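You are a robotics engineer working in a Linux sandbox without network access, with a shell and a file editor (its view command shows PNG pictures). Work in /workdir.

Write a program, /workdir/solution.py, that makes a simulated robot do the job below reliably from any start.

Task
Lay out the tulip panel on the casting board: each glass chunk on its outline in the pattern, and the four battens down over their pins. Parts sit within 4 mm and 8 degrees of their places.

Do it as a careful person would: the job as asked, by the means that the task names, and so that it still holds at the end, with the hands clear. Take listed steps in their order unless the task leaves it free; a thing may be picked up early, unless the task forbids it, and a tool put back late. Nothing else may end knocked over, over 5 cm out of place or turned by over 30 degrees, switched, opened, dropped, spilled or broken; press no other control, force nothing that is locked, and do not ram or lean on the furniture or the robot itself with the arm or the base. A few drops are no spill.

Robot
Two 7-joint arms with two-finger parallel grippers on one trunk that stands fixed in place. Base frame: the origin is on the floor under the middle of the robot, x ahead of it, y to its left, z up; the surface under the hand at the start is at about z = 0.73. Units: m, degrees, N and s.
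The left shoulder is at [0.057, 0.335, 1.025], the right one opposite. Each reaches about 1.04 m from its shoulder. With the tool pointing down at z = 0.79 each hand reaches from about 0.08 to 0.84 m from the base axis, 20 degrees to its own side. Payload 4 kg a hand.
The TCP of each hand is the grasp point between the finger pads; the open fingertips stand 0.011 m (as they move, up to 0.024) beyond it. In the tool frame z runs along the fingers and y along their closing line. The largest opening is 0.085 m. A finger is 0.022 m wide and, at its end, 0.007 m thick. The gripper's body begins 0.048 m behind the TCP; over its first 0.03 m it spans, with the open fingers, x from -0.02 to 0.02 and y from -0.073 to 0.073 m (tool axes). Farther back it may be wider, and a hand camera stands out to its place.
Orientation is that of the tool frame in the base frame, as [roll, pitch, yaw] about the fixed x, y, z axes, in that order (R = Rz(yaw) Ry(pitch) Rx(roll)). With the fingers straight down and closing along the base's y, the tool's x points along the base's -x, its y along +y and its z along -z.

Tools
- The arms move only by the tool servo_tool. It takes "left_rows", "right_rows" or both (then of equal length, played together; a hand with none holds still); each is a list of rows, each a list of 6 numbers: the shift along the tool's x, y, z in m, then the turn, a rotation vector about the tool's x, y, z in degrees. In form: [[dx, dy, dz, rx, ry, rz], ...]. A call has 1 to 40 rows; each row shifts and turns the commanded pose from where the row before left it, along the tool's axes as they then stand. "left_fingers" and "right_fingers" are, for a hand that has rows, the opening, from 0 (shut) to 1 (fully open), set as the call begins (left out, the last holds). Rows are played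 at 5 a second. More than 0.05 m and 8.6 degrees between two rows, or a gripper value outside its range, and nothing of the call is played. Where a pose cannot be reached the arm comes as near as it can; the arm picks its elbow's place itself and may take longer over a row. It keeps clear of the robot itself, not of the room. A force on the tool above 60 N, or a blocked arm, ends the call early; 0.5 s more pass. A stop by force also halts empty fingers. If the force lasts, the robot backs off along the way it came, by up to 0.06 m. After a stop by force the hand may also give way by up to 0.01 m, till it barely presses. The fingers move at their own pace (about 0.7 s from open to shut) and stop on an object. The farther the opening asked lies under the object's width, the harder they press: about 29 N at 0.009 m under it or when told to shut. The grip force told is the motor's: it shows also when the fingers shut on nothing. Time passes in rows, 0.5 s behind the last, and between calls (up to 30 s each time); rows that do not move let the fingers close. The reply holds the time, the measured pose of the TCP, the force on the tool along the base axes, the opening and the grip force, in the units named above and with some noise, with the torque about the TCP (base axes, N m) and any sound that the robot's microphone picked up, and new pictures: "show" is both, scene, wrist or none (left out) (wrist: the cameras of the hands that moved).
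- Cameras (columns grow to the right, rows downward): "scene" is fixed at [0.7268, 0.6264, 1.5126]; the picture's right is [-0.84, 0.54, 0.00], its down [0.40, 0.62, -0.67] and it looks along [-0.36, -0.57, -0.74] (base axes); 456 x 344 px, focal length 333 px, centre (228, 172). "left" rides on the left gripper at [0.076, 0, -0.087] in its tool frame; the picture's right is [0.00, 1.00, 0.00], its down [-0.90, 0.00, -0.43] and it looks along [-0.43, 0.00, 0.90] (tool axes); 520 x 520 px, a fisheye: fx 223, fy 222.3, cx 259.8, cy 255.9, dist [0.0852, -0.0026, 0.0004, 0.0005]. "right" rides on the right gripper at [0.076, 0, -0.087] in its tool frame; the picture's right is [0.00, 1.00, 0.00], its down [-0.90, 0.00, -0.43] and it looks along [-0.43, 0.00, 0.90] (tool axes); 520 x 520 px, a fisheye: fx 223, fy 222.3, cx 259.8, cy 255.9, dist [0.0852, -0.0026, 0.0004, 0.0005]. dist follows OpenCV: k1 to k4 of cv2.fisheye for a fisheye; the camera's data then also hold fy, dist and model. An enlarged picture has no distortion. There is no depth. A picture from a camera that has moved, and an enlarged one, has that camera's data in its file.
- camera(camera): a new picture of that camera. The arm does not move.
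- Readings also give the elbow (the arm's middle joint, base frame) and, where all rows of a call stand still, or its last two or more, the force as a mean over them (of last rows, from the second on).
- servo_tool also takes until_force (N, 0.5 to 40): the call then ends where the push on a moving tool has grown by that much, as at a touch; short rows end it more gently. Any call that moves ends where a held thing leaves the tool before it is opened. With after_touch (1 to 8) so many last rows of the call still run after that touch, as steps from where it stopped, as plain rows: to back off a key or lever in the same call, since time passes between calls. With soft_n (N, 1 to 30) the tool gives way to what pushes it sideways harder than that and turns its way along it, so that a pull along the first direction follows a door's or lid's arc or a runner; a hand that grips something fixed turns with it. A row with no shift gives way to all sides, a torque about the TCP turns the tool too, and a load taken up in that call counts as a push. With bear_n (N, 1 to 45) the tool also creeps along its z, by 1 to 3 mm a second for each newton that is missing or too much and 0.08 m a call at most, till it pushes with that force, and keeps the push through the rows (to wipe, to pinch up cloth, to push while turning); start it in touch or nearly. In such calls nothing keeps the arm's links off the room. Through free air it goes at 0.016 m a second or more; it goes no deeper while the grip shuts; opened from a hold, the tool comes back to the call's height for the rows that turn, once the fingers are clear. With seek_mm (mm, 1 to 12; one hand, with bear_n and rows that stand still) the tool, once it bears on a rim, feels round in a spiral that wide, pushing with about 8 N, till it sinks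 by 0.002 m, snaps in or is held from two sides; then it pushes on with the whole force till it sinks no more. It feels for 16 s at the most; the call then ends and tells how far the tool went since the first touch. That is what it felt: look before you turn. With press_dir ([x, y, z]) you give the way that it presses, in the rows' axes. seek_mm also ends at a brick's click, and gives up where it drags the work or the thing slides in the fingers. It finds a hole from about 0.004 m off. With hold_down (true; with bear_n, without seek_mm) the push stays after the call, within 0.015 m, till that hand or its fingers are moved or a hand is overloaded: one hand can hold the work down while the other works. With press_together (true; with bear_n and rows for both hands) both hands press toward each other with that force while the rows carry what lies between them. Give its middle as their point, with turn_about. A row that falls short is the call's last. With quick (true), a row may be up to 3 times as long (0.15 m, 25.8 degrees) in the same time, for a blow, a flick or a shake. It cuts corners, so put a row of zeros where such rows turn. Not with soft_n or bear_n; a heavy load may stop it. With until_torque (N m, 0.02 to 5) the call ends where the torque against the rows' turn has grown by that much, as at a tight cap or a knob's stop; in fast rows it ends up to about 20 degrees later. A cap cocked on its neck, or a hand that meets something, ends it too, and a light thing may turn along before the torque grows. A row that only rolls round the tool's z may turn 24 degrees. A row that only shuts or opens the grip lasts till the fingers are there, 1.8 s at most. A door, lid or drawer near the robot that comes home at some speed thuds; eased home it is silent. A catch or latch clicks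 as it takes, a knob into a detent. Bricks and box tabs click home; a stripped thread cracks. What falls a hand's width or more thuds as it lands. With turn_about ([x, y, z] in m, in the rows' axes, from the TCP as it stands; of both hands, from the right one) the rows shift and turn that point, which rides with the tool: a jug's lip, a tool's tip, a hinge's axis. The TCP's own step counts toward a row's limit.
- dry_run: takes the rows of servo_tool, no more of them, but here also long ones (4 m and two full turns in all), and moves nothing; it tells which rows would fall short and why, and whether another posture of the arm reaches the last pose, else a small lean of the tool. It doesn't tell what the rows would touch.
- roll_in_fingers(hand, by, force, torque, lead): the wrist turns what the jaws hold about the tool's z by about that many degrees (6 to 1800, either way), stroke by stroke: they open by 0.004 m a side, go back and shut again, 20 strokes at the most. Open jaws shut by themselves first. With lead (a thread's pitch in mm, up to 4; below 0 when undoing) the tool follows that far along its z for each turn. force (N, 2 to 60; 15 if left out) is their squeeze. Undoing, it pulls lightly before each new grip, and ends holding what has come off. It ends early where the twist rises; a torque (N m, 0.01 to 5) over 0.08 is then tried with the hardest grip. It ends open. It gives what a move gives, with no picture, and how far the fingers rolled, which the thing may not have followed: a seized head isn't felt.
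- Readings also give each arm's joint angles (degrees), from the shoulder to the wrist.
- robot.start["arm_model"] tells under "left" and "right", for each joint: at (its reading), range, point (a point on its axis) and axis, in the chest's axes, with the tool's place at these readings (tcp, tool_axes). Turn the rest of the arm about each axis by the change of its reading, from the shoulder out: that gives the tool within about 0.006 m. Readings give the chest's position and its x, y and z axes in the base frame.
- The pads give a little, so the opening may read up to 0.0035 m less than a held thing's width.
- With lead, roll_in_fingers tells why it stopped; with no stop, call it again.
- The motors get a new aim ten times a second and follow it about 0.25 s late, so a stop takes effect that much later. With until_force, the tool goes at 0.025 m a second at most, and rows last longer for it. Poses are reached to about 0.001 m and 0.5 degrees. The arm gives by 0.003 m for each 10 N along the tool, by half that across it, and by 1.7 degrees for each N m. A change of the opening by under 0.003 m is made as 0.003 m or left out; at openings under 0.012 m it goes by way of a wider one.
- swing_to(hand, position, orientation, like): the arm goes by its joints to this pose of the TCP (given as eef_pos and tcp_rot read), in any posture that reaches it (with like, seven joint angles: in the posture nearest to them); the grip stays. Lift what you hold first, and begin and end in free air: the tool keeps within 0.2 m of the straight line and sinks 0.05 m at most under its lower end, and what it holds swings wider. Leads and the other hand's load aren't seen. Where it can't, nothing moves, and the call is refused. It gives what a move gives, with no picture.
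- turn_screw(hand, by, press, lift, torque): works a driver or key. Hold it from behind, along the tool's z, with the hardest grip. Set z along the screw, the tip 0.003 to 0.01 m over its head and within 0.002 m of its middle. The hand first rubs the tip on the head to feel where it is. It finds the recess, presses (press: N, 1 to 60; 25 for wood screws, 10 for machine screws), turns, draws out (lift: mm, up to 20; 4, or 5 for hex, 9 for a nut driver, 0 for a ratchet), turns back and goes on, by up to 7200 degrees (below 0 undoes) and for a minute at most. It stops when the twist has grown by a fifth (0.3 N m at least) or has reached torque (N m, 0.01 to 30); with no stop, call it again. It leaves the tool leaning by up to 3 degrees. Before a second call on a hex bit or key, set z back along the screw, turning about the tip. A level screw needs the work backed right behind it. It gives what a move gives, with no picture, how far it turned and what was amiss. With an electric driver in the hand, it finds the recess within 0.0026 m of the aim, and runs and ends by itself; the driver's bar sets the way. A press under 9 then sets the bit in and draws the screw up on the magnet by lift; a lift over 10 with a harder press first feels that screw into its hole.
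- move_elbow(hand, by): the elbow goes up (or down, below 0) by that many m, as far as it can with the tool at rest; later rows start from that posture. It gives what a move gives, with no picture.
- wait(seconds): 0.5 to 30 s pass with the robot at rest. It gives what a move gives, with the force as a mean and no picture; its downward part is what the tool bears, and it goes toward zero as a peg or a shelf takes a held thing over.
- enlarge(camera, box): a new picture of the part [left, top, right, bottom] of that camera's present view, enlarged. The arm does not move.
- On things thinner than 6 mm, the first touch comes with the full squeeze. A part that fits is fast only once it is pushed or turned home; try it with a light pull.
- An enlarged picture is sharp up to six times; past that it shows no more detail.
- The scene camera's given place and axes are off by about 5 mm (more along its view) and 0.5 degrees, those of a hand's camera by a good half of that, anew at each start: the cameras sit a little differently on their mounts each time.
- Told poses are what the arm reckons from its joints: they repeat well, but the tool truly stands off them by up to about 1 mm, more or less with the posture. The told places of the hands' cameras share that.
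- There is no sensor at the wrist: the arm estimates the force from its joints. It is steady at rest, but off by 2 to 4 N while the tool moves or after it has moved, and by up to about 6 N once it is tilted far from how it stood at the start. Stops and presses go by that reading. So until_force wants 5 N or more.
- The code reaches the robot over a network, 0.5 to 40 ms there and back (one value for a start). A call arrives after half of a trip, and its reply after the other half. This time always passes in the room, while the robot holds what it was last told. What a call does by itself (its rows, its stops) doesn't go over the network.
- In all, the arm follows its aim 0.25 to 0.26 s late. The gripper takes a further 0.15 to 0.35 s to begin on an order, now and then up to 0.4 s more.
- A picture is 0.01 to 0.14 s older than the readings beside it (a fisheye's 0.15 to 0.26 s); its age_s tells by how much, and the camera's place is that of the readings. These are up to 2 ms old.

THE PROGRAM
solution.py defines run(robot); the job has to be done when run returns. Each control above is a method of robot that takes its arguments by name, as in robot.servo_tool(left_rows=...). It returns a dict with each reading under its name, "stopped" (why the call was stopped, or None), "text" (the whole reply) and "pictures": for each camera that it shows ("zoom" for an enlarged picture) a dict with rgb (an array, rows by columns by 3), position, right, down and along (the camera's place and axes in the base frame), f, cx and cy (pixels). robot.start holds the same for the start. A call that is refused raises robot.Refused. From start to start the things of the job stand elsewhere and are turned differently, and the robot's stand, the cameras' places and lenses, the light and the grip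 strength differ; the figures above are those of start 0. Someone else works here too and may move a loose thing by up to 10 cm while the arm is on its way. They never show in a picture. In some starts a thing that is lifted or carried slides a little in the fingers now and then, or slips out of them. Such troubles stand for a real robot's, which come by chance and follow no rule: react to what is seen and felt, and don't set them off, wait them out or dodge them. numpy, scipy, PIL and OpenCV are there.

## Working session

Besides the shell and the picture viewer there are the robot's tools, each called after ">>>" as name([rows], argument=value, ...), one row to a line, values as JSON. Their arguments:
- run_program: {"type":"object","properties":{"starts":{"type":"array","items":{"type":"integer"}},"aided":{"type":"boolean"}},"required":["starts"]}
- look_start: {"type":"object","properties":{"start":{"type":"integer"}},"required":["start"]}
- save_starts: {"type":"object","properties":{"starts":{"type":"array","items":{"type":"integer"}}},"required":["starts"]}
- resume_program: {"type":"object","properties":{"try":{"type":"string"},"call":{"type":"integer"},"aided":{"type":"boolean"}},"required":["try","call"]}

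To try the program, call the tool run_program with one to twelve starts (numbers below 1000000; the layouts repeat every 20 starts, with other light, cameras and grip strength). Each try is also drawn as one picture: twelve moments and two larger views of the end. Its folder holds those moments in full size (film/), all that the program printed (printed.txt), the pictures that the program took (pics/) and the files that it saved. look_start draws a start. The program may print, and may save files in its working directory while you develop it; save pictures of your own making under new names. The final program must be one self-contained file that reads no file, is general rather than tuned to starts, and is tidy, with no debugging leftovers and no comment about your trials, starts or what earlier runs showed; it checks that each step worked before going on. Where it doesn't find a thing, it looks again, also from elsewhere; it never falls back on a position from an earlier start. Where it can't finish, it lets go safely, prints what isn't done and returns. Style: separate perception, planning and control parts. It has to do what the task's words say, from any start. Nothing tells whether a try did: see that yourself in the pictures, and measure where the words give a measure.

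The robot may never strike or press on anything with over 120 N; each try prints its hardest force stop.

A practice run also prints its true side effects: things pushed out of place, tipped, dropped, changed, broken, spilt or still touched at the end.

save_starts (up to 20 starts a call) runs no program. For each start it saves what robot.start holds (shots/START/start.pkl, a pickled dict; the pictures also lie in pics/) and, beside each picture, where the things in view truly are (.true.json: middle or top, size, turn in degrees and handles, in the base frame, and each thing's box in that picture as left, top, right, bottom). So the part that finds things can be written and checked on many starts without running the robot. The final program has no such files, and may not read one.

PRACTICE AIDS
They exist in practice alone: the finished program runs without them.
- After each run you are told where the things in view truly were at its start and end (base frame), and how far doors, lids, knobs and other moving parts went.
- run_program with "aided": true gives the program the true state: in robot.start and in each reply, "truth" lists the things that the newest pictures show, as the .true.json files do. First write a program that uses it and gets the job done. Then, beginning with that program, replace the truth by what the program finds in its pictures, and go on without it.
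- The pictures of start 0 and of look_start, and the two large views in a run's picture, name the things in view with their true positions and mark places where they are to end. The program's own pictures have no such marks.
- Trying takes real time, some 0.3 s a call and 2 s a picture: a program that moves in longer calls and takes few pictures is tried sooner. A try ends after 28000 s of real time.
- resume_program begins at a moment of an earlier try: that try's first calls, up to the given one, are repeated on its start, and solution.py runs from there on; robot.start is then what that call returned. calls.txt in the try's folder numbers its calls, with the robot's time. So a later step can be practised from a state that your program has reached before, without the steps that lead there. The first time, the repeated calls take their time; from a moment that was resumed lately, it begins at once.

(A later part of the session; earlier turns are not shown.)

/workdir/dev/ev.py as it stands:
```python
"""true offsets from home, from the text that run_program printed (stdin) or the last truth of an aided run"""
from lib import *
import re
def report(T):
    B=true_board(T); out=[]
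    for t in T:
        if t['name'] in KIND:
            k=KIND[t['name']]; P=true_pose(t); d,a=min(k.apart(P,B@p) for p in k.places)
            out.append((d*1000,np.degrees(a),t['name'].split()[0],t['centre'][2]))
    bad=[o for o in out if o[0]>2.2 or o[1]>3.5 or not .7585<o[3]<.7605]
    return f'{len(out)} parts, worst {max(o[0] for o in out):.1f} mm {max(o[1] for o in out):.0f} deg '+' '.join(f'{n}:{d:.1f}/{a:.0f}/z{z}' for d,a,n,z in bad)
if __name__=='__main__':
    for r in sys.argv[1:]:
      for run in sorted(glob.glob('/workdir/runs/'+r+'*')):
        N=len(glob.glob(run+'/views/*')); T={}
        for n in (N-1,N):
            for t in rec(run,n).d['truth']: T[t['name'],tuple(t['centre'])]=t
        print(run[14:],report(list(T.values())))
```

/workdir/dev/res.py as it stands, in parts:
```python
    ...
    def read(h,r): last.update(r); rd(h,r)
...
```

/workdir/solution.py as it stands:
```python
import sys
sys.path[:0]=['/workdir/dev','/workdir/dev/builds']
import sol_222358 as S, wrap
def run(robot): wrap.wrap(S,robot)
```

```bash
cd /workdir && cat src/*.py > solution.py && cp solution.py dev/final_v6.py && cp -r src dev/src_v6 && awk 'length>100' solution.py | wc -l && python - <<'E'
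import ast,re
s=open('/workdir/solution.py').read()
t=ast.parse(s)
names=set()
for n in ast.walk(t):
    if isinstance(n,(ast.FunctionDef,ast.ClassDef)): names.add(n.name)
for n in t.body:
    if isinstance(n,ast.Assign):
        for x in ast.walk(n):
            if isinstance(x,ast.Name) and isinstance(x.ctx,ast.Store): names.add(x.id)
    if isinstance(n,(ast.Import,ast.ImportFrom)):
        for a in n.names: names.add(a.asname or a.name)
for nm in sorted(names):
    if len(re.findall(r'\b'+re.escape(nm)+r'\b',s))<2: print('unused',nm)
print(len(s.splitlines()))
E
grep -n -i -E "open\(|pickle|truth|debug|TODO|start [0-9]|trial|\.json" solution.py; rm -rf __pycache__; ls; cat dev/evt.py; head -3 dev/t035.txt
```

```text
0
2131
dev
pics
runs
shots
solution.py
src
start0
view
"""true offsets from compact end-truth lines: start | board | 2 long | 2 short | red pink orange cream green teal yellow blue brown purple (x y yaw in mm, deg)"""
from ev import *
NAMES=['casting board']+['long batten']*2+['short batten']*2+[c+' glass chunk' for c in 'red pink orange cream green teal yellow blue brown purple'.split()]
for l in sys.stdin:
    if not l.strip(): continue
    s,rest=l.split(':'); P=[list(map(float,p.split())) for p in rest.split(';')]; assert len(P)==15,(s,len(P))
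    T=[dict(name=n,centre=[p[0]/1000,p[1]/1000,.760 if 'batten' in n else .759],yaw=p[2]) for n,p in zip(NAMES,P)]
    print(s,report(T))
116: 474 -55 -86;377 -60 -87;571 -49 93;481 -177 -177;467 68 4;520 -52 -87;517 -7 -86;521 -96 -86;434 -57 -86;447 6 -87;460 -114 -87;540 -139 -41;515 35 -86;404 6 -87;414 -122 -87
117: 426 -169 -91;330 -169 -91;523 -171 -91;425 -291 -1;428 -48 -1;471 -171 -91;471 -126 -91;471 -213 -91;387 -169 -91;403 -108 -90;409 -229 -91;486 -258 -1;474 -82 -90;360 -104 -91;361 -235 -91
118: 456 -60 -163;429 34 -163;484 -153 -163;339 -94 106;573 -25 106;469 -102 -164;511 -91 -165;427 -116 -164;445 -21 -164;508 -19 -164;394 -60 -164;388 -143 17;552 -80 -163;501 24 -164;375 -17 -163
```

>>> run_program(starts=[128,129,130,131,132,133,134,135,136,137])

```text
start 128: the program ran to its end; ended at 1113 s after 423 calls; force stops 0; side effects: none; picture: runs/037_start128/film.png
truly, at the start (base frame, m): casting board middle [0.521, -0.079, 0.747], turned 11.0 degrees; long batten middle [0.521, -0.27, 0.752], turned 178.0 degrees; long batten middle [0.517, -0.37, 0.752], turned 178.0 degrees; short batten middle [0.519, -0.32, 0.752], turned 178.0 degrees; short batten middle [0.509, -0.471, 0.74], turned 176.0 degrees; red glass chunk middle [0.412, 0.277, 0.751], turned 58.0 degrees; pink glass chunk middle [0.666, 0.35, 0.751], turned 46.0 degrees; orange glass chunk middle [0.437, 0.124, 0.751], turned 86.0 degrees; cream glass chunk middle [0.429, 0.206, 0.751], turned -94.0 degrees; green glass chunk middle [0.524, 0.369, 0.751], turned -110.0 degrees; teal glass chunk middle [0.637, 0.249, 0.751], turned -32.0 degrees; yellow glass chunk middle [0.502, 0.213, 0.751], turned 173.0 degrees; blue glass chunk middle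 [0.642, 0.152, 0.751], turned -96.0 degrees; brown glass chunk middle [0.566, 0.125, 0.751], turned 61.0 degrees; purple glass chunk middle [0.373, 0.381, 0.746], turned 1.0 degrees; felt board middle [0.532, 0.243, 0.735], turned -87.0 degrees
truly, at the end (base frame, m): casting board middle [0.521, -0.079, 0.747], turned 11.0 degrees; long batten middle [0.502, 0.016, 0.76], turned -169.0 degrees; long batten middle [0.54, -0.175, 0.76], turned -169.0 degrees; short batten middle [0.641, -0.056, 0.76], turned 101.0 degrees; short batten middle [0.402, -0.104, 0.76], turned 101.0 degrees; red glass chunk middle [0.512, -0.035, 0.759], turned 11.0 degrees; pink glass chunk middle [0.468, -0.044, 0.759], turned 12.0 degrees; orange glass chunk middle [0.556, -0.026, 0.759], turned 11.0 degrees; cream glass chunk middle [0.529, -0.118, 0.759], turned 12.0 degrees; green glass chunk middle [0.466, -0.115, 0.759], turned 11.0 degrees; teal glass chunk middle [0.582, -0.086, 0.759], turned 11.0 degrees; yellow glass chunk middle [0.596, -0.003, 0.759], turned -168.0 degrees; blue glass chunk middle [0.427, -0.051, 0.759], turned 12.0 degrees; brown glass chunk middle [0.469, -0.157, 0.759], turned 12.0 degrees; purple glass chunk middle [0.596, -0.129, 0.759], turned 11.0 degrees; batten board middle [0.518, -0.345, 0.735], turned -92.0 degrees
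Trouble: the long batten slipped out of the fingers.
The panel is laid out.

start 129: the program ran to its end; ended at 844 s after 330 calls; force stops 0; side effects: none; picture: runs/037_start129/film.png
truly, at the start (base frame, m): casting board middle [0.449, -0.067, 0.747], turned -92.0 degrees; long batten middle [0.39, -0.26, 0.752], turned 4.0 degrees; long batten middle [0.488, -0.366, 0.752], turned -4.0 degrees; short batten middle [0.409, -0.319, 0.752], turned 180.0 degrees; short batten middle [0.408, -0.419, 0.752], turned 180.0 degrees; red glass chunk middle [0.31, 0.277, 0.751], turned 121.0 degrees; pink glass chunk middle [0.604, 0.377, 0.748], turned -92.0 degrees; orange glass chunk middle [0.335, 0.15, 0.751], turned -78.0 degrees; cream glass chunk middle [0.437, 0.279, 0.751], turned 94.0 degrees; green glass chunk middle [0.492, 0.354, 0.751], turned 35.0 degrees; teal glass chunk middle [0.541, 0.255, 0.751], turned -33.0 degrees; yellow glass chunk middle [0.457, 0.224, 0.751], turned 79.0 degrees; blue glass chunk middle [0.51, 0.156, 0.751], turned 177.0 degrees; brown glass chunk middle [0.412, 0.176, 0.751], turned -92.0 degrees; purple glass chunk middle [0.314, 0.357, 0.751], turned -19.0 degrees; felt board middle [0.436, 0.25, 0.735], turned -88.0 degrees
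truly, at the end (base frame, m): casting board middle [0.449, -0.067, 0.747], turned -92.0 degrees; long batten middle [0.353, -0.064, 0.76], turned 88.0 degrees; long batten middle [0.547, -0.07, 0.76], turned 88.0 degrees; short batten middle [0.446, -0.189, 0.76], turned 178.0 degrees; short batten middle [0.453, 0.055, 0.76], turned 178.0 degrees; red glass chunk middle [0.495, -0.069, 0.759], turned -92.0 degrees; pink glass chunk middle [0.496, -0.023, 0.759], turned -92.0 degrees; orange glass chunk middle [0.494, -0.112, 0.759], turned -92.0 degrees; cream glass chunk middle [0.411, -0.066, 0.759], turned -92.0 degrees; green glass chunk middle [0.428, -0.005, 0.759], turned -92.0 degrees; teal glass chunk middle [0.43, -0.125, 0.759], turned -92.0 degrees; yellow glass chunk middle [0.507, -0.157, 0.759], turned 88.0 degrees; blue glass chunk middle [0.499, 0.019, 0.759], turned -92.0 degrees; brown glass chunk middle [0.386, 0.001, 0.759], turned -92.0 degrees; purple glass chunk middle [0.384, -0.129, 0.759], turned -92.0 degrees; batten board middle [0.409, -0.344, 0.735], turned -90.0 degrees
The panel is laid out.

start 130: the program ran to its end; ended at 991 s after 369 calls; force stops 0; side effects: none; picture: runs/037_start130/film.png
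truly, at the start (base frame, m): casting board middle [0.447, -0.169, 0.747], turned 12.0 degrees; long batten middle [0.447, -0.374, 0.752], turned 177.0 degrees; long batten middle [0.471, -0.483, 0.752], turned -179.0 degrees; short batten middle [0.444, -0.424, 0.752], turned 177.0 degrees; short batten middle [0.501, -0.567, 0.749], turned -166.0 degrees; red glass chunk middle [0.315, 0.175, 0.751], turned 83.0 degrees; pink glass chunk middle [0.587, 0.279, 0.746], turned -34.0 degrees; orange glass chunk middle [0.317, 0.046, 0.751], turned -79.0 degrees; cream glass chunk middle [0.316, 0.11, 0.751], turned -96.0 degrees; green glass chunk middle [0.483, 0.288, 0.749], turned 156.0 degrees; teal glass chunk middle [0.525, 0.146, 0.751], turned -34.0 degrees; yellow glass chunk middle [0.439, 0.145, 0.751], turned -146.0 degrees; blue glass chunk middle [0.527, 0.049, 0.751], turned -98.0 degrees; brown glass chunk middle [0.422, 0.047, 0.751], turned -173.0 degrees; purple glass chunk middle [0.287, 0.291, 0.747], turned -69.0 degrees; felt board middle [0.42, 0.144, 0.735], turned -89.0 degrees
truly, at the end (base frame, m): casting board middle [0.447, -0.169, 0.747], turned 12.0 degrees; long batten middle [0.469, -0.264, 0.76], turned -168.0 degrees; long batten middle [0.427, -0.074, 0.76], turned -168.0 degrees; short batten middle [0.567, -0.143, 0.76], turned 102.0 degrees; short batten middle [0.329, -0.195, 0.76], turned -78.0 degrees; red glass chunk middle [0.439, -0.126, 0.759], turned 13.0 degrees; pink glass chunk middle [0.395, -0.134, 0.759], turned 12.0 degrees; orange glass chunk middle [0.48, -0.115, 0.759], turned 13.0 degrees; cream glass chunk middle [0.456, -0.209, 0.759], turned 13.0 degrees; green glass chunk middle [0.392, -0.206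, 0.759], turned 13.0 degrees; teal glass chunk middle [0.508, -0.173, 0.759], turned 12.0 degrees; yellow glass chunk middle [0.521, -0.091, 0.759], turned -168.0 degrees; blue glass chunk middle [0.351, -0.143, 0.759], turned 11.0 degrees; brown glass chunk middle [0.398, -0.248, 0.759], turned 12.0 degrees; purple glass chunk middle [0.524, -0.217, 0.759], turned 13.0 degrees; batten board middle [0.443, -0.449, 0.735], turned -93.0 degrees
The panel is laid out.

start 131: the program ran to its end; ended at 976 s after 356 calls; force stops 0; side effects: none; picture: runs/037_start131/film.png
truly, at the start (base frame, m): casting board middle [0.356, -0.017, 0.747], turned 95.0 degrees; long batten middle [0.374, -0.224, 0.752], turned -176.0 degrees; long batten middle [0.381, -0.324, 0.752], turned -176.0 degrees; short batten middle [0.378, -0.274, 0.752], turned -176.0 degrees; short batten middle [0.442, -0.412, 0.749], turned 166.0 degrees; red glass chunk middle [0.271, 0.323, 0.751], turned 84.0 degrees; pink glass chunk middle [0.464, 0.401, 0.751], turned -114.0 degrees; orange glass chunk middle [0.276, 0.194, 0.751], turned -78.0 degrees; cream glass chunk middle [0.273, 0.259, 0.751], turned -95.0 degrees; green glass chunk middle [0.373, 0.391, 0.751], turned -156.0 degrees; teal glass chunk middle [0.482, 0.299, 0.751], turned -33.0 degrees; yellow glass chunk middle [0.353, 0.314, 0.751], turned -138.0 degrees; blue glass chunk middle [0.486, 0.202, 0.751], turned -97.0 degrees; brown glass chunk middle [0.37, 0.205, 0.751], turned -27.0 degrees; purple glass chunk middle [0.269, 0.388, 0.751], turned 7.0 degrees; felt board middle [0.377, 0.295, 0.735], turned -88.0 degrees
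truly, at the end (base frame, m): casting board middle [0.356, -0.017, 0.747], turned 95.0 degrees; long batten middle [0.259, -0.026, 0.76], turned -85.0 degrees; long batten middle [0.452, -0.009, 0.76], turned -85.0 degrees; short batten middle [0.346, 0.104, 0.76], turned -175.0 degrees; short batten middle [0.366, -0.139, 0.76], turned -175.0 degrees; red glass chunk middle [0.31, -0.021, 0.759], turned 95.0 degrees; pink glass chunk middle [0.313, -0.065, 0.759], turned 95.0 degrees; orange glass chunk middle [0.308, 0.023, 0.759], turned 95.0 degrees; cream glass chunk middle [0.397, -0.013, 0.759], turned 95.0 degrees; green glass chunk middle [0.385, -0.076, 0.759], turned 95.0 degrees; teal glass chunk middle [0.369, 0.042, 0.759], turned 95.0 degrees; yellow glass chunk middle [0.288, 0.066, 0.759], turned -130.0 degrees; blue glass chunk middle [0.318, -0.109, 0.759], turned 94.0 degrees; brown glass chunk middle [0.428, -0.075, 0.759], turned 95.0 degrees; purple glass chunk middle [0.413, 0.053, 0.759], turned 95.0 degrees; batten board middle [0.379, -0.299, 0.735], turned -86.0 degrees
The panel is laid out.

start 132: the program ran to its end; ended at 999 s after 376 calls; force stops 0; side effects: none; picture: runs/037_start132/film.png
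truly, at the start (base frame, m): casting board middle [0.434, -0.071, 0.747], turned -164.0 degrees; long batten middle [0.429, -0.269, 0.752], turned -179.0 degrees; long batten middle [0.431, -0.369, 0.752], turned -179.0 degrees; short batten middle [0.43, -0.319, 0.752], turned -179.0 degrees; short batten middle [0.505, -0.473, 0.74], turned -171.0 degrees; red glass chunk middle [0.315, 0.283, 0.751], turned 80.0 degrees; pink glass chunk middle [0.514, 0.354, 0.751], turned 119.0 degrees; orange glass chunk middle [0.325, 0.148, 0.751], turned 13.0 degrees; cream glass chunk middle [0.313, 0.219, 0.751], turned -99.0 degrees; green glass chunk middle [0.428, 0.362, 0.751], turned 179.0 degrees; teal glass chunk middle [0.5, 0.234, 0.751], turned 36.0 degrees; yellow glass chunk middle [0.419, 0.247, 0.751], turned -80.0 degrees; blue glass chunk middle [0.52, 0.147, 0.751], turned -101.0 degrees; brown glass chunk middle [0.415, 0.151, 0.751], turned -176.0 degrees; purple glass chunk middle [0.316, 0.387, 0.751], turned -55.0 degrees; felt board middle [0.419, 0.247, 0.735], turned -92.0 degrees
truly, at the end (base frame, m): casting board middle [0.434, -0.071, 0.747], turned -164.0 degrees; long batten middle [0.408, 0.022, 0.76], turned -163.0 degrees; long batten middle [0.462, -0.165, 0.76], turned -164.0 degrees; short batten middle [0.317, -0.106, 0.76], turned 106.0 degrees; short batten middle [0.551, -0.036, 0.76], turned -74.0 degrees; red glass chunk middle [0.447, -0.113, 0.759], turned -163.0 degrees; pink glass chunk middle [0.489, -0.102, 0.759], turned -164.0 degrees; orange glass chunk middle [0.405, -0.126, 0.759], turned -164.0 degrees; cream glass chunk middle [0.424, -0.032, 0.759], turned -164.0 degrees; green glass chunk middle [0.487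, -0.03, 0.759], turned -163.0 degrees; teal glass chunk middle [0.373, -0.071, 0.759], turned -163.0 degrees; yellow glass chunk middle [0.368, -0.153, 0.759], turned -74.0 degrees; blue glass chunk middle [0.532, -0.09, 0.759], turned -163.0 degrees; brown glass chunk middle [0.478, 0.012, 0.759], turned -163.0 degrees; purple glass chunk middle [0.353, -0.029, 0.759], turned -164.0 degrees; batten board middle [0.431, -0.344, 0.735], turned -89.0 degrees
Trouble: the left hand did not get hold of the pink chunk.
The panel is laid out.

start 133: the program ran to its end; ended at 1035 s after 386 calls; force stops 0; side effects: none; picture: runs/037_start133/film.png
truly, at the start (base frame, m): casting board middle [0.554, -0.124, 0.747], turned 8.0 degrees; long batten middle [0.541, -0.309, 0.752], turned 178.0 degrees; long batten middle [0.538, -0.409, 0.752], turned 178.0 degrees; short batten middle [0.539, -0.359, 0.752], turned 178.0 degrees; short batten middle [0.617, -0.51, 0.74], turned -171.0 degrees; red glass chunk middle [0.452, 0.224, 0.751], turned -2.0 degrees; pink glass chunk middle [0.697, 0.301, 0.749], turned 125.0 degrees; orange glass chunk middle [0.412, 0.094, 0.751], turned 177.0 degrees; cream glass chunk middle [0.46, 0.154, 0.751], turned -91.0 degrees; green glass chunk middle [0.575, 0.321, 0.751], turned -8.0 degrees; teal glass chunk middle [0.638, 0.195, 0.751], turned -35.0 degrees; yellow glass chunk middle [0.522, 0.203, 0.751], turned 83.0 degrees; blue glass chunk middle [0.554, 0.045, 0.741], turned 102.0 degrees; brown glass chunk middle [0.533, 0.099, 0.751], turned -174.0 degrees; purple glass chunk middle [0.363, 0.292, 0.746], turned 77.0 degrees; batten board middle [0.539, -0.384, 0.735], turned -92.0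 degrees
truly, at the end (base frame, m): casting board middle [0.554, -0.124, 0.747], turned 8.0 degrees; long batten middle [0.569, -0.22, 0.76], turned -172.0 degrees; long batten middle [0.541, -0.028, 0.76], turned -172.0 degrees; short batten middle [0.676, -0.107, 0.76], turned 98.0 degrees; short batten middle [0.434, -0.142, 0.76], turned -82.0 degrees; red glass chunk middle [0.548, -0.079, 0.759], turned 8.0 degrees; pink glass chunk middle [0.504, -0.085, 0.759], turned 9.0 degrees; orange glass chunk middle [0.592, -0.073, 0.759], turned 8.0 degrees; cream glass chunk middle [0.559, -0.163, 0.759], turned 9.0 degrees; green glass chunk middle [0.498, -0.156, 0.759], turned 8.0 degrees; teal glass chunk middle [0.615, -0.134, 0.759], turned 8.0 degrees; yellow glass chunk middle [0.633, -0.052, 0.759], turned 98.0 degrees; blue glass chunk middle [0.461, -0.091, 0.759], turned 8.0 degrees; brown glass chunk middle [0.498, -0.198, 0.759], turned 9.0 degrees; purple glass chunk middle [0.629, -0.176, 0.759], turned 8.0 degrees; batten board middle [0.539, -0.384, 0.735], turned -92.0 degrees
Trouble: the green chunk slipped out of the fingers.
The panel is laid out.

start 134: the program ran to its end; ended at 849 s after 328 calls; force stops 0; side effects: none; picture: runs/037_start134/film.png
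truly, at the start (base frame, m): casting board middle [0.438, -0.11, 0.747], turned -90.0 degrees; long batten middle [0.53, -0.32, 0.752], turned -179.0 degrees; long batten middle [0.437, -0.424, 0.752], turned 172.0 degrees; short batten middle [0.444, -0.374, 0.752], turned 172.0 degrees; short batten middle [0.43, -0.473, 0.752], turned 172.0 degrees; red glass chunk middle [0.331, 0.228, 0.751], turned 80.0 degrees; pink glass chunk middle [0.527, 0.328, 0.749], turned -27.0 degrees; orange glass chunk middle [0.326, 0.099, 0.751], turned -82.0 degrees; cream glass chunk middle [0.328, 0.163, 0.751], turned -99.0 degrees; green glass chunk middle [0.439, 0.288, 0.751], turned -160.0 degrees; teal glass chunk middle [0.525, 0.173, 0.751], turned -88.0 degrees; yellow glass chunk middle [0.449, 0.144, 0.751], turned -111.0 degrees; blue glass chunk middle [0.517, 0.089, 0.751], turned 151.0 degrees; brown glass chunk middle [0.43, 0.094, 0.751], turned -176.0 degrees; purple glass chunk middle [0.334, 0.292, 0.751], turned 3.0 degrees; felt board middle [0.435, 0.191, 0.735], turned -92.0 degrees
truly, at the end (base frame, m): casting board middle [0.438, -0.11, 0.747], turned -90.0 degrees; long batten middle [0.535, -0.111, 0.76], turned -90.0 degrees; long batten middle [0.34, -0.11, 0.76], turned 90.0 degrees; short batten middle [0.438, -0.233, 0.76], turned 180.0 degrees; short batten middle [0.437, 0.012, 0.76], turned -180.0 degrees; red glass chunk middle [0.483, -0.111, 0.759], turned -89.0 degrees; pink glass chunk middle [0.484, -0.066, 0.759], turned -90.0 degrees; orange glass chunk middle [0.483, -0.154, 0.759], turned -90.0 degrees; cream glass chunk middle [0.398, -0.111, 0.759], turned -90.0 degrees; green glass chunk middle [0.414, -0.048,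 0.759], turned -90.0 degrees; teal glass chunk middle [0.42, -0.169, 0.759], turned -90.0 degrees; yellow glass chunk middle [0.497, -0.198, 0.759], turned -135.0 degrees; blue glass chunk middle [0.484, -0.024, 0.759], turned -90.0 degrees; brown glass chunk middle [0.372, -0.046, 0.759], turned -90.0 degrees; purple glass chunk middle [0.374, -0.176, 0.759], turned -90.0 degrees; batten board middle [0.441, -0.399, 0.735], turned -98.0 degrees
The panel is laid out.

start 135: the program ran to its end; ended at 901 s after 346 calls; force stops 0; side effects: none; picture: runs/037_start135/film.png
truly, at the start (base frame, m): casting board middle [0.476, -0.096, 0.747], turned 174.0 degrees; long batten middle [0.483, -0.27, 0.752], turned -180.0 degrees; long batten middle [0.483, -0.37, 0.752], turned -180.0 degrees; short batten middle [0.483, -0.32, 0.752], turned -180.0 degrees; short batten middle [0.504, -0.453, 0.75], turned -8.0 degrees; red glass chunk middle [0.378, 0.278, 0.751], turned 82.0 degrees; pink glass chunk middle [0.608, 0.385, 0.748], turned -132.0 degrees; orange glass chunk middle [0.378, 0.149, 0.751], turned -80.0 degrees; cream glass chunk middle [0.378, 0.213, 0.751], turned -97.0 degrees; green glass chunk middle [0.483, 0.342, 0.751], turned -158.0 degrees; teal glass chunk middle [0.587, 0.284, 0.751], turned 110.0 degrees; yellow glass chunk middle [0.491, 0.207, 0.751], turned -148.0 degrees; blue glass chunk middle [0.588, 0.149, 0.751], turned -99.0 degrees; brown glass chunk middle [0.472, 0.078, 0.741], turned 162.0 degrees; purple glass chunk middle [0.378, 0.342, 0.751], turned 5.0 degrees; felt board middle [0.483, 0.245, 0.735], turned -90.0 degrees
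truly, at the end (base frame, m): casting board middle [0.476, -0.096, 0.747], turned 174.0 degrees; long batten middle [0.466, -0.193, 0.76], turned 174.0 degrees; long batten middle [0.486, 0.0, 0.76], turned 174.0 degrees; short batten middle [0.355, -0.083, 0.76], turned -96.0 degrees; short batten middle [0.598, -0.109, 0.76], turned -96.0 degrees; red glass chunk middle [0.472, -0.141, 0.759], turned 175.0 degrees; pink glass chunk middle [0.517, -0.145, 0.759], turned 174.0 degrees; orange glass chunk middle [0.428, -0.136, 0.759], turned 174.0 degrees; cream glass chunk middle [0.48, -0.055, 0.759], turned 174.0 degrees; green glass chunk middle [0.54, -0.077, 0.759], turned 174.0 degrees; teal glass chunk middle [0.42, -0.072, 0.759], turned 174.0 degrees; yellow glass chunk middle [0.383, -0.147, 0.759], turned -140.0 degrees; blue glass chunk middle [0.559, -0.149, 0.759], turned 174.0 degrees; brown glass chunk middle [0.547, -0.036, 0.759], turned 174.0 degrees; purple glass chunk middle [0.418, -0.026, 0.759], turned 174.0 degrees; batten board middle [0.483, -0.345, 0.735], turned -90.0 degrees
The panel is laid out.

start 136: the program ran to its end; ended at 849 s after 339 calls; force stops 0; side effects: none; picture: runs/037_start136/film.png
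truly, at the start (base frame, m): casting board middle [0.474, -0.055, 0.747], turned -86.0 degrees; long batten middle [0.455, -0.266, 0.752], turned -179.0 degrees; long batten middle [0.456, -0.366, 0.752], turned -179.0 degrees; short batten middle [0.455, -0.316, 0.752], turned -179.0 degrees; short batten middle [0.446, -0.439, 0.752], turned -17.0 degrees; red glass chunk middle [0.371, 0.283, 0.751], turned 82.0 degrees; pink glass chunk middle [0.634, 0.317, 0.751], turned -91.0 degrees; orange glass chunk middle [0.371, 0.154, 0.751], turned -80.0 degrees; cream glass chunk middle [0.371, 0.219, 0.751], turned -97.0 degrees; green glass chunk middle [0.489, 0.34, 0.751], turned 71.0 degrees; teal glass chunk middle [0.572, 0.226, 0.751], turned -162.0 degrees; yellow glass chunk middle [0.454, 0.202, 0.751], turned 7.0 degrees; blue glass chunk middle [0.581, 0.154, 0.751], turned -99.0 degrees; brown glass chunk middle [0.5, 0.166, 0.751], turned 93.0 degrees; purple glass chunk middle [0.392, 0.355, 0.751], turned -144.0 degrees; felt board middle [0.476, 0.25, 0.735], turned -90.0 degrees
truly, at the end (base frame, m): casting board middle [0.474, -0.055, 0.747], turned -86.0 degrees; long batten middle [0.377, -0.06, 0.76], turned -87.0 degrees; long batten middle [0.57, -0.048, 0.76], turned -87.0 degrees; short batten middle [0.482, -0.177, 0.76], turned -177.0 degrees; short batten middle [0.467, 0.067, 0.76], turned 3.0 degrees; red glass chunk middle [0.519, -0.052, 0.759], turned -86.0 degrees; pink glass chunk middle [0.517, -0.007, 0.759], turned -86.0 degrees; orange glass chunk middle [0.522, -0.097, 0.759], turned -87.0 degrees; cream glass chunk middle [0.433, -0.057, 0.759], turned -86.0 degrees; green glass chunk middle [0.446, 0.005, 0.759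], turned -86.0 degrees; teal glass chunk middle [0.459, -0.114, 0.759], turned -87.0 degrees; yellow glass chunk middle [0.539, -0.139, 0.759], turned 3.0 degrees; blue glass chunk middle [0.515, 0.035, 0.759], turned -86.0 degrees; brown glass chunk middle [0.403, 0.005, 0.759], turned -86.0 degrees; purple glass chunk middle [0.415, -0.124, 0.759], turned -87.0 degrees; batten board middle [0.456, -0.341, 0.735], turned -89.0 degrees
Trouble: the orange chunk slipped out of the fingers.
The panel is laid out.

start 137: the program ran to its end; ended at 916 s after 338 calls; force stops 0; side effects: none; picture: runs/037_start137/film.png
truly, at the start (base frame, m): casting board middle [0.426, -0.169, 0.747], turned -91.0 degrees; long batten middle [0.482, -0.371, 0.752], turned -180.0 degrees; long batten middle [0.482, -0.471, 0.752], turned -180.0 degrees; short batten middle [0.395, -0.411, 0.752], turned 0.0 degrees; short batten middle [0.483, -0.561, 0.75], turned 31.0 degrees; red glass chunk middle [0.328, 0.178, 0.751], turned 82.0 degrees; pink glass chunk middle [0.552, 0.259, 0.751], turned 133.0 degrees; orange glass chunk middle [0.316, 0.035, 0.751], turned -23.0 degrees; cream glass chunk middle [0.338, 0.108, 0.751], turned -96.0 degrees; green glass chunk middle [0.433, 0.242, 0.751], turned -158.0 degrees; teal glass chunk middle [0.538, 0.145, 0.751], turned -35.0 degrees; yellow glass chunk middle [0.424, 0.163, 0.751], turned 21.0 degrees; blue glass chunk middle [0.538, 0.049, 0.751], turned -99.0 degrees; brown glass chunk middle [0.433, 0.049, 0.751], turned -174.0 degrees; purple glass chunk middle [0.312, 0.281, 0.75], turned 44.0 degrees; felt board middle [0.433, 0.145, 0.735], turned -90.0 degrees
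truly, at the end (base frame, m): casting board middle [0.426, -0.169, 0.747], turned -91.0 degrees; long batten middle [0.523, -0.17, 0.76], turned 89.0 degrees; long batten middle [0.329, -0.168, 0.76], turned -91.0 degrees; short batten middle [0.424, -0.292, 0.76], turned -1.0 degrees; short batten middle [0.428, -0.047, 0.76], turned -1.0 degrees; red glass chunk middle [0.472, -0.171, 0.759], turned -90.0 degrees; pink glass chunk middle [0.473, -0.126, 0.759], turned -90.0 degrees; orange glass chunk middle [0.471, -0.213, 0.759], turned -90.0 degrees; cream glass chunk middle [0.386, -0.168, 0.759], turned -91.0 degrees; green glass chunk middle [0.403, -0.107, 0.759], turned -90.0 degrees; teal glass chunk middle [0.408, -0.227, 0.759], turned -91.0 degrees; yellow glass chunk middle [0.484, -0.258, 0.759], turned 0.0 degrees; blue glass chunk middle [0.473, -0.082, 0.759], turned -90.0 degrees; brown glass chunk middle [0.361, -0.102, 0.759], turned -91.0 degrees; purple glass chunk middle [0.361, -0.232, 0.759], turned -91.0 degrees; batten board middle [0.482, -0.446, 0.735], turned -90.0 degrees
The panel is laid out.
```

```bash
cd /workdir/dev && cat > t037.txt <<'E'
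128: 521 -79 11;502 16 -169;540 -175 -169;641 -56 101;402 -104 101;512 -35 11;468 -44 12;556 -26 11;529 -118 12;466 -115 11;582 -86 11;596 -3 -168;427 -51 12;469 -157 12;596 -129 11
129: 449 -67 -92;353 -64 88;547 -70 88;446 -189 178;453 55 178;495 -69 -92;496 -23 -92;494 -112 -92;411 -66 -92;428 -5 -92;430 -125 -92;507 -157 88;499 19 -92;386 1 -92;384 -129 -92
130: 447 -169 12;469 -264 -168;427 -74 -168;567 -143 102;329 -195 -78;439 -126 13;395 -134 12;480 -115 13;456 -209 13;392 -206 13;508 -173 12;521 -91 -168;351 -143 11;398 -248 12;524 -217 13
131: 356 -17 95;259 -26 -85;452 -9 -85;346 104 -175;366 -139 -175;310 -21 95;313 -65 95;308 23 95;397 -13 95;385 -76 95;369 42 95;288 66 -130;318 -109 94;428 -75 95;413 53 95
132: 434 -71 -164;408 22 -163;462 -165 -164;317 -106 106;551 -36 -74;447 -113 -163;489 -102 -164;405 -126 -164;424 -32 -164;487 -30 -163;373 -71 -163;368 -153 -74;532 -90 -163;478 12 -163;353 -29 -164
133: 554 -124 8;569 -220 -172;541 -28 -172;676 -107 98;434 -142 -82;548 -79 8;504 -85 9;592 -73 8;559 -163 9;498 -156 8;615 -134 8;633 -52 98;461 -91 8;498 -198 9;629 -176 8
134: 438 -110 -90;535 -111 -90;340 -110 90;438 -233 180;437 12 -180;483 -111 -89;484 -66 -90;483 -154 -90;398 -111 -90;414 -48 -90;420 -169 -90;497 -198 -135;484 -24 -90;372 -46 -90;374 -176 -90
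135: 476 -96 174;466 -193 174;486 0 174;355 -83 -96;598 -109 -96;472 -141 175;517 -145 174;428 -136 174;480 -55 174;540 -77 174;420 -72 174;383 -147 -140;559 -149 174;547 -36 174;418 -26 174
136: 474 -55 -86;377 -60 -87;570 -48 -87;482 -177 -177;467 67 3;519 -52 -86;517 -7 -86;522 -97 -87;433 -57 -86;446 5 -86;459 -114 -87;539 -139 3;515 35 -86;403 5 -86;415 -124 -87
137: 426 -169 -91;523 -170 89;329 -168 -91;424 -292 -1;428 -47 -1;472 -171 -90;473 -126 -90;471 -213 -90;386 -168 -91;403 -107 -90;408 -227 -91;484 -258 0;473 -82 -90;361 -102 -91;361 -232 -91
E
python evt.py < t037.txt; cat ev.py; cmp ../solution.py final_v6.py && echo same
```

```text
128 14 parts, worst 1.9 mm 1 deg 
129 14 parts, worst 2.5 mm 0 deg cream:2.5/0/z0.759
130 14 parts, worst 1.8 mm 1 deg 
131 14 parts, worst 2.0 mm 1 deg 
132 14 parts, worst 2.2 mm 1 deg 
133 14 parts, worst 2.6 mm 1 deg purple:2.6/0/z0.759
134 14 parts, worst 1.1 mm 1 deg 
135 14 parts, worst 2.2 mm 1 deg blue:2.2/0/z0.759
136 14 parts, worst 1.8 mm 1 deg 
137 14 parts, worst 1.6 mm 1 deg 
"""true offsets from home, from the text that run_program printed (stdin) or the last truth of an aided run"""
from lib import *
import re
def report(T):
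    B=true_board(T); out=[]
    for t in T:
        if t['name'] in KIND:
            k=KIND[t['name']]; P=true_pose(t); d,a=min(k.apart(P,B@p) for p in k.places)
            out.append((d*1000,np.degrees(a),t['name'].split()[0],t['centre'][2]))
    bad=[o for o in out if o[0]>2.2 or o[1]>3.5 or not .7585<o[3]<.7605]
    return f'{len(out)} parts, worst {max(o[0] for o in out):.1f} mm {max(o[1] for o in out):.0f} deg '+' '.join(f'{n}:{d:.1f}/{a:.0f}/z{z}' for d,a,n,z in bad)
if __name__=='__main__':
    for r in sys.argv[1:]:
      for run in sorted(glob.glob('/workdir/runs/'+r+'*')):
        N=len(glob.glob(run+'/views/*')); T={}
        for n in (N-1,N):
            for t in rec(run,n).d['truth']: T[t['name'],tuple(t['centre'])]=t
        print(run[14:],report(list(T.values())))
same
```

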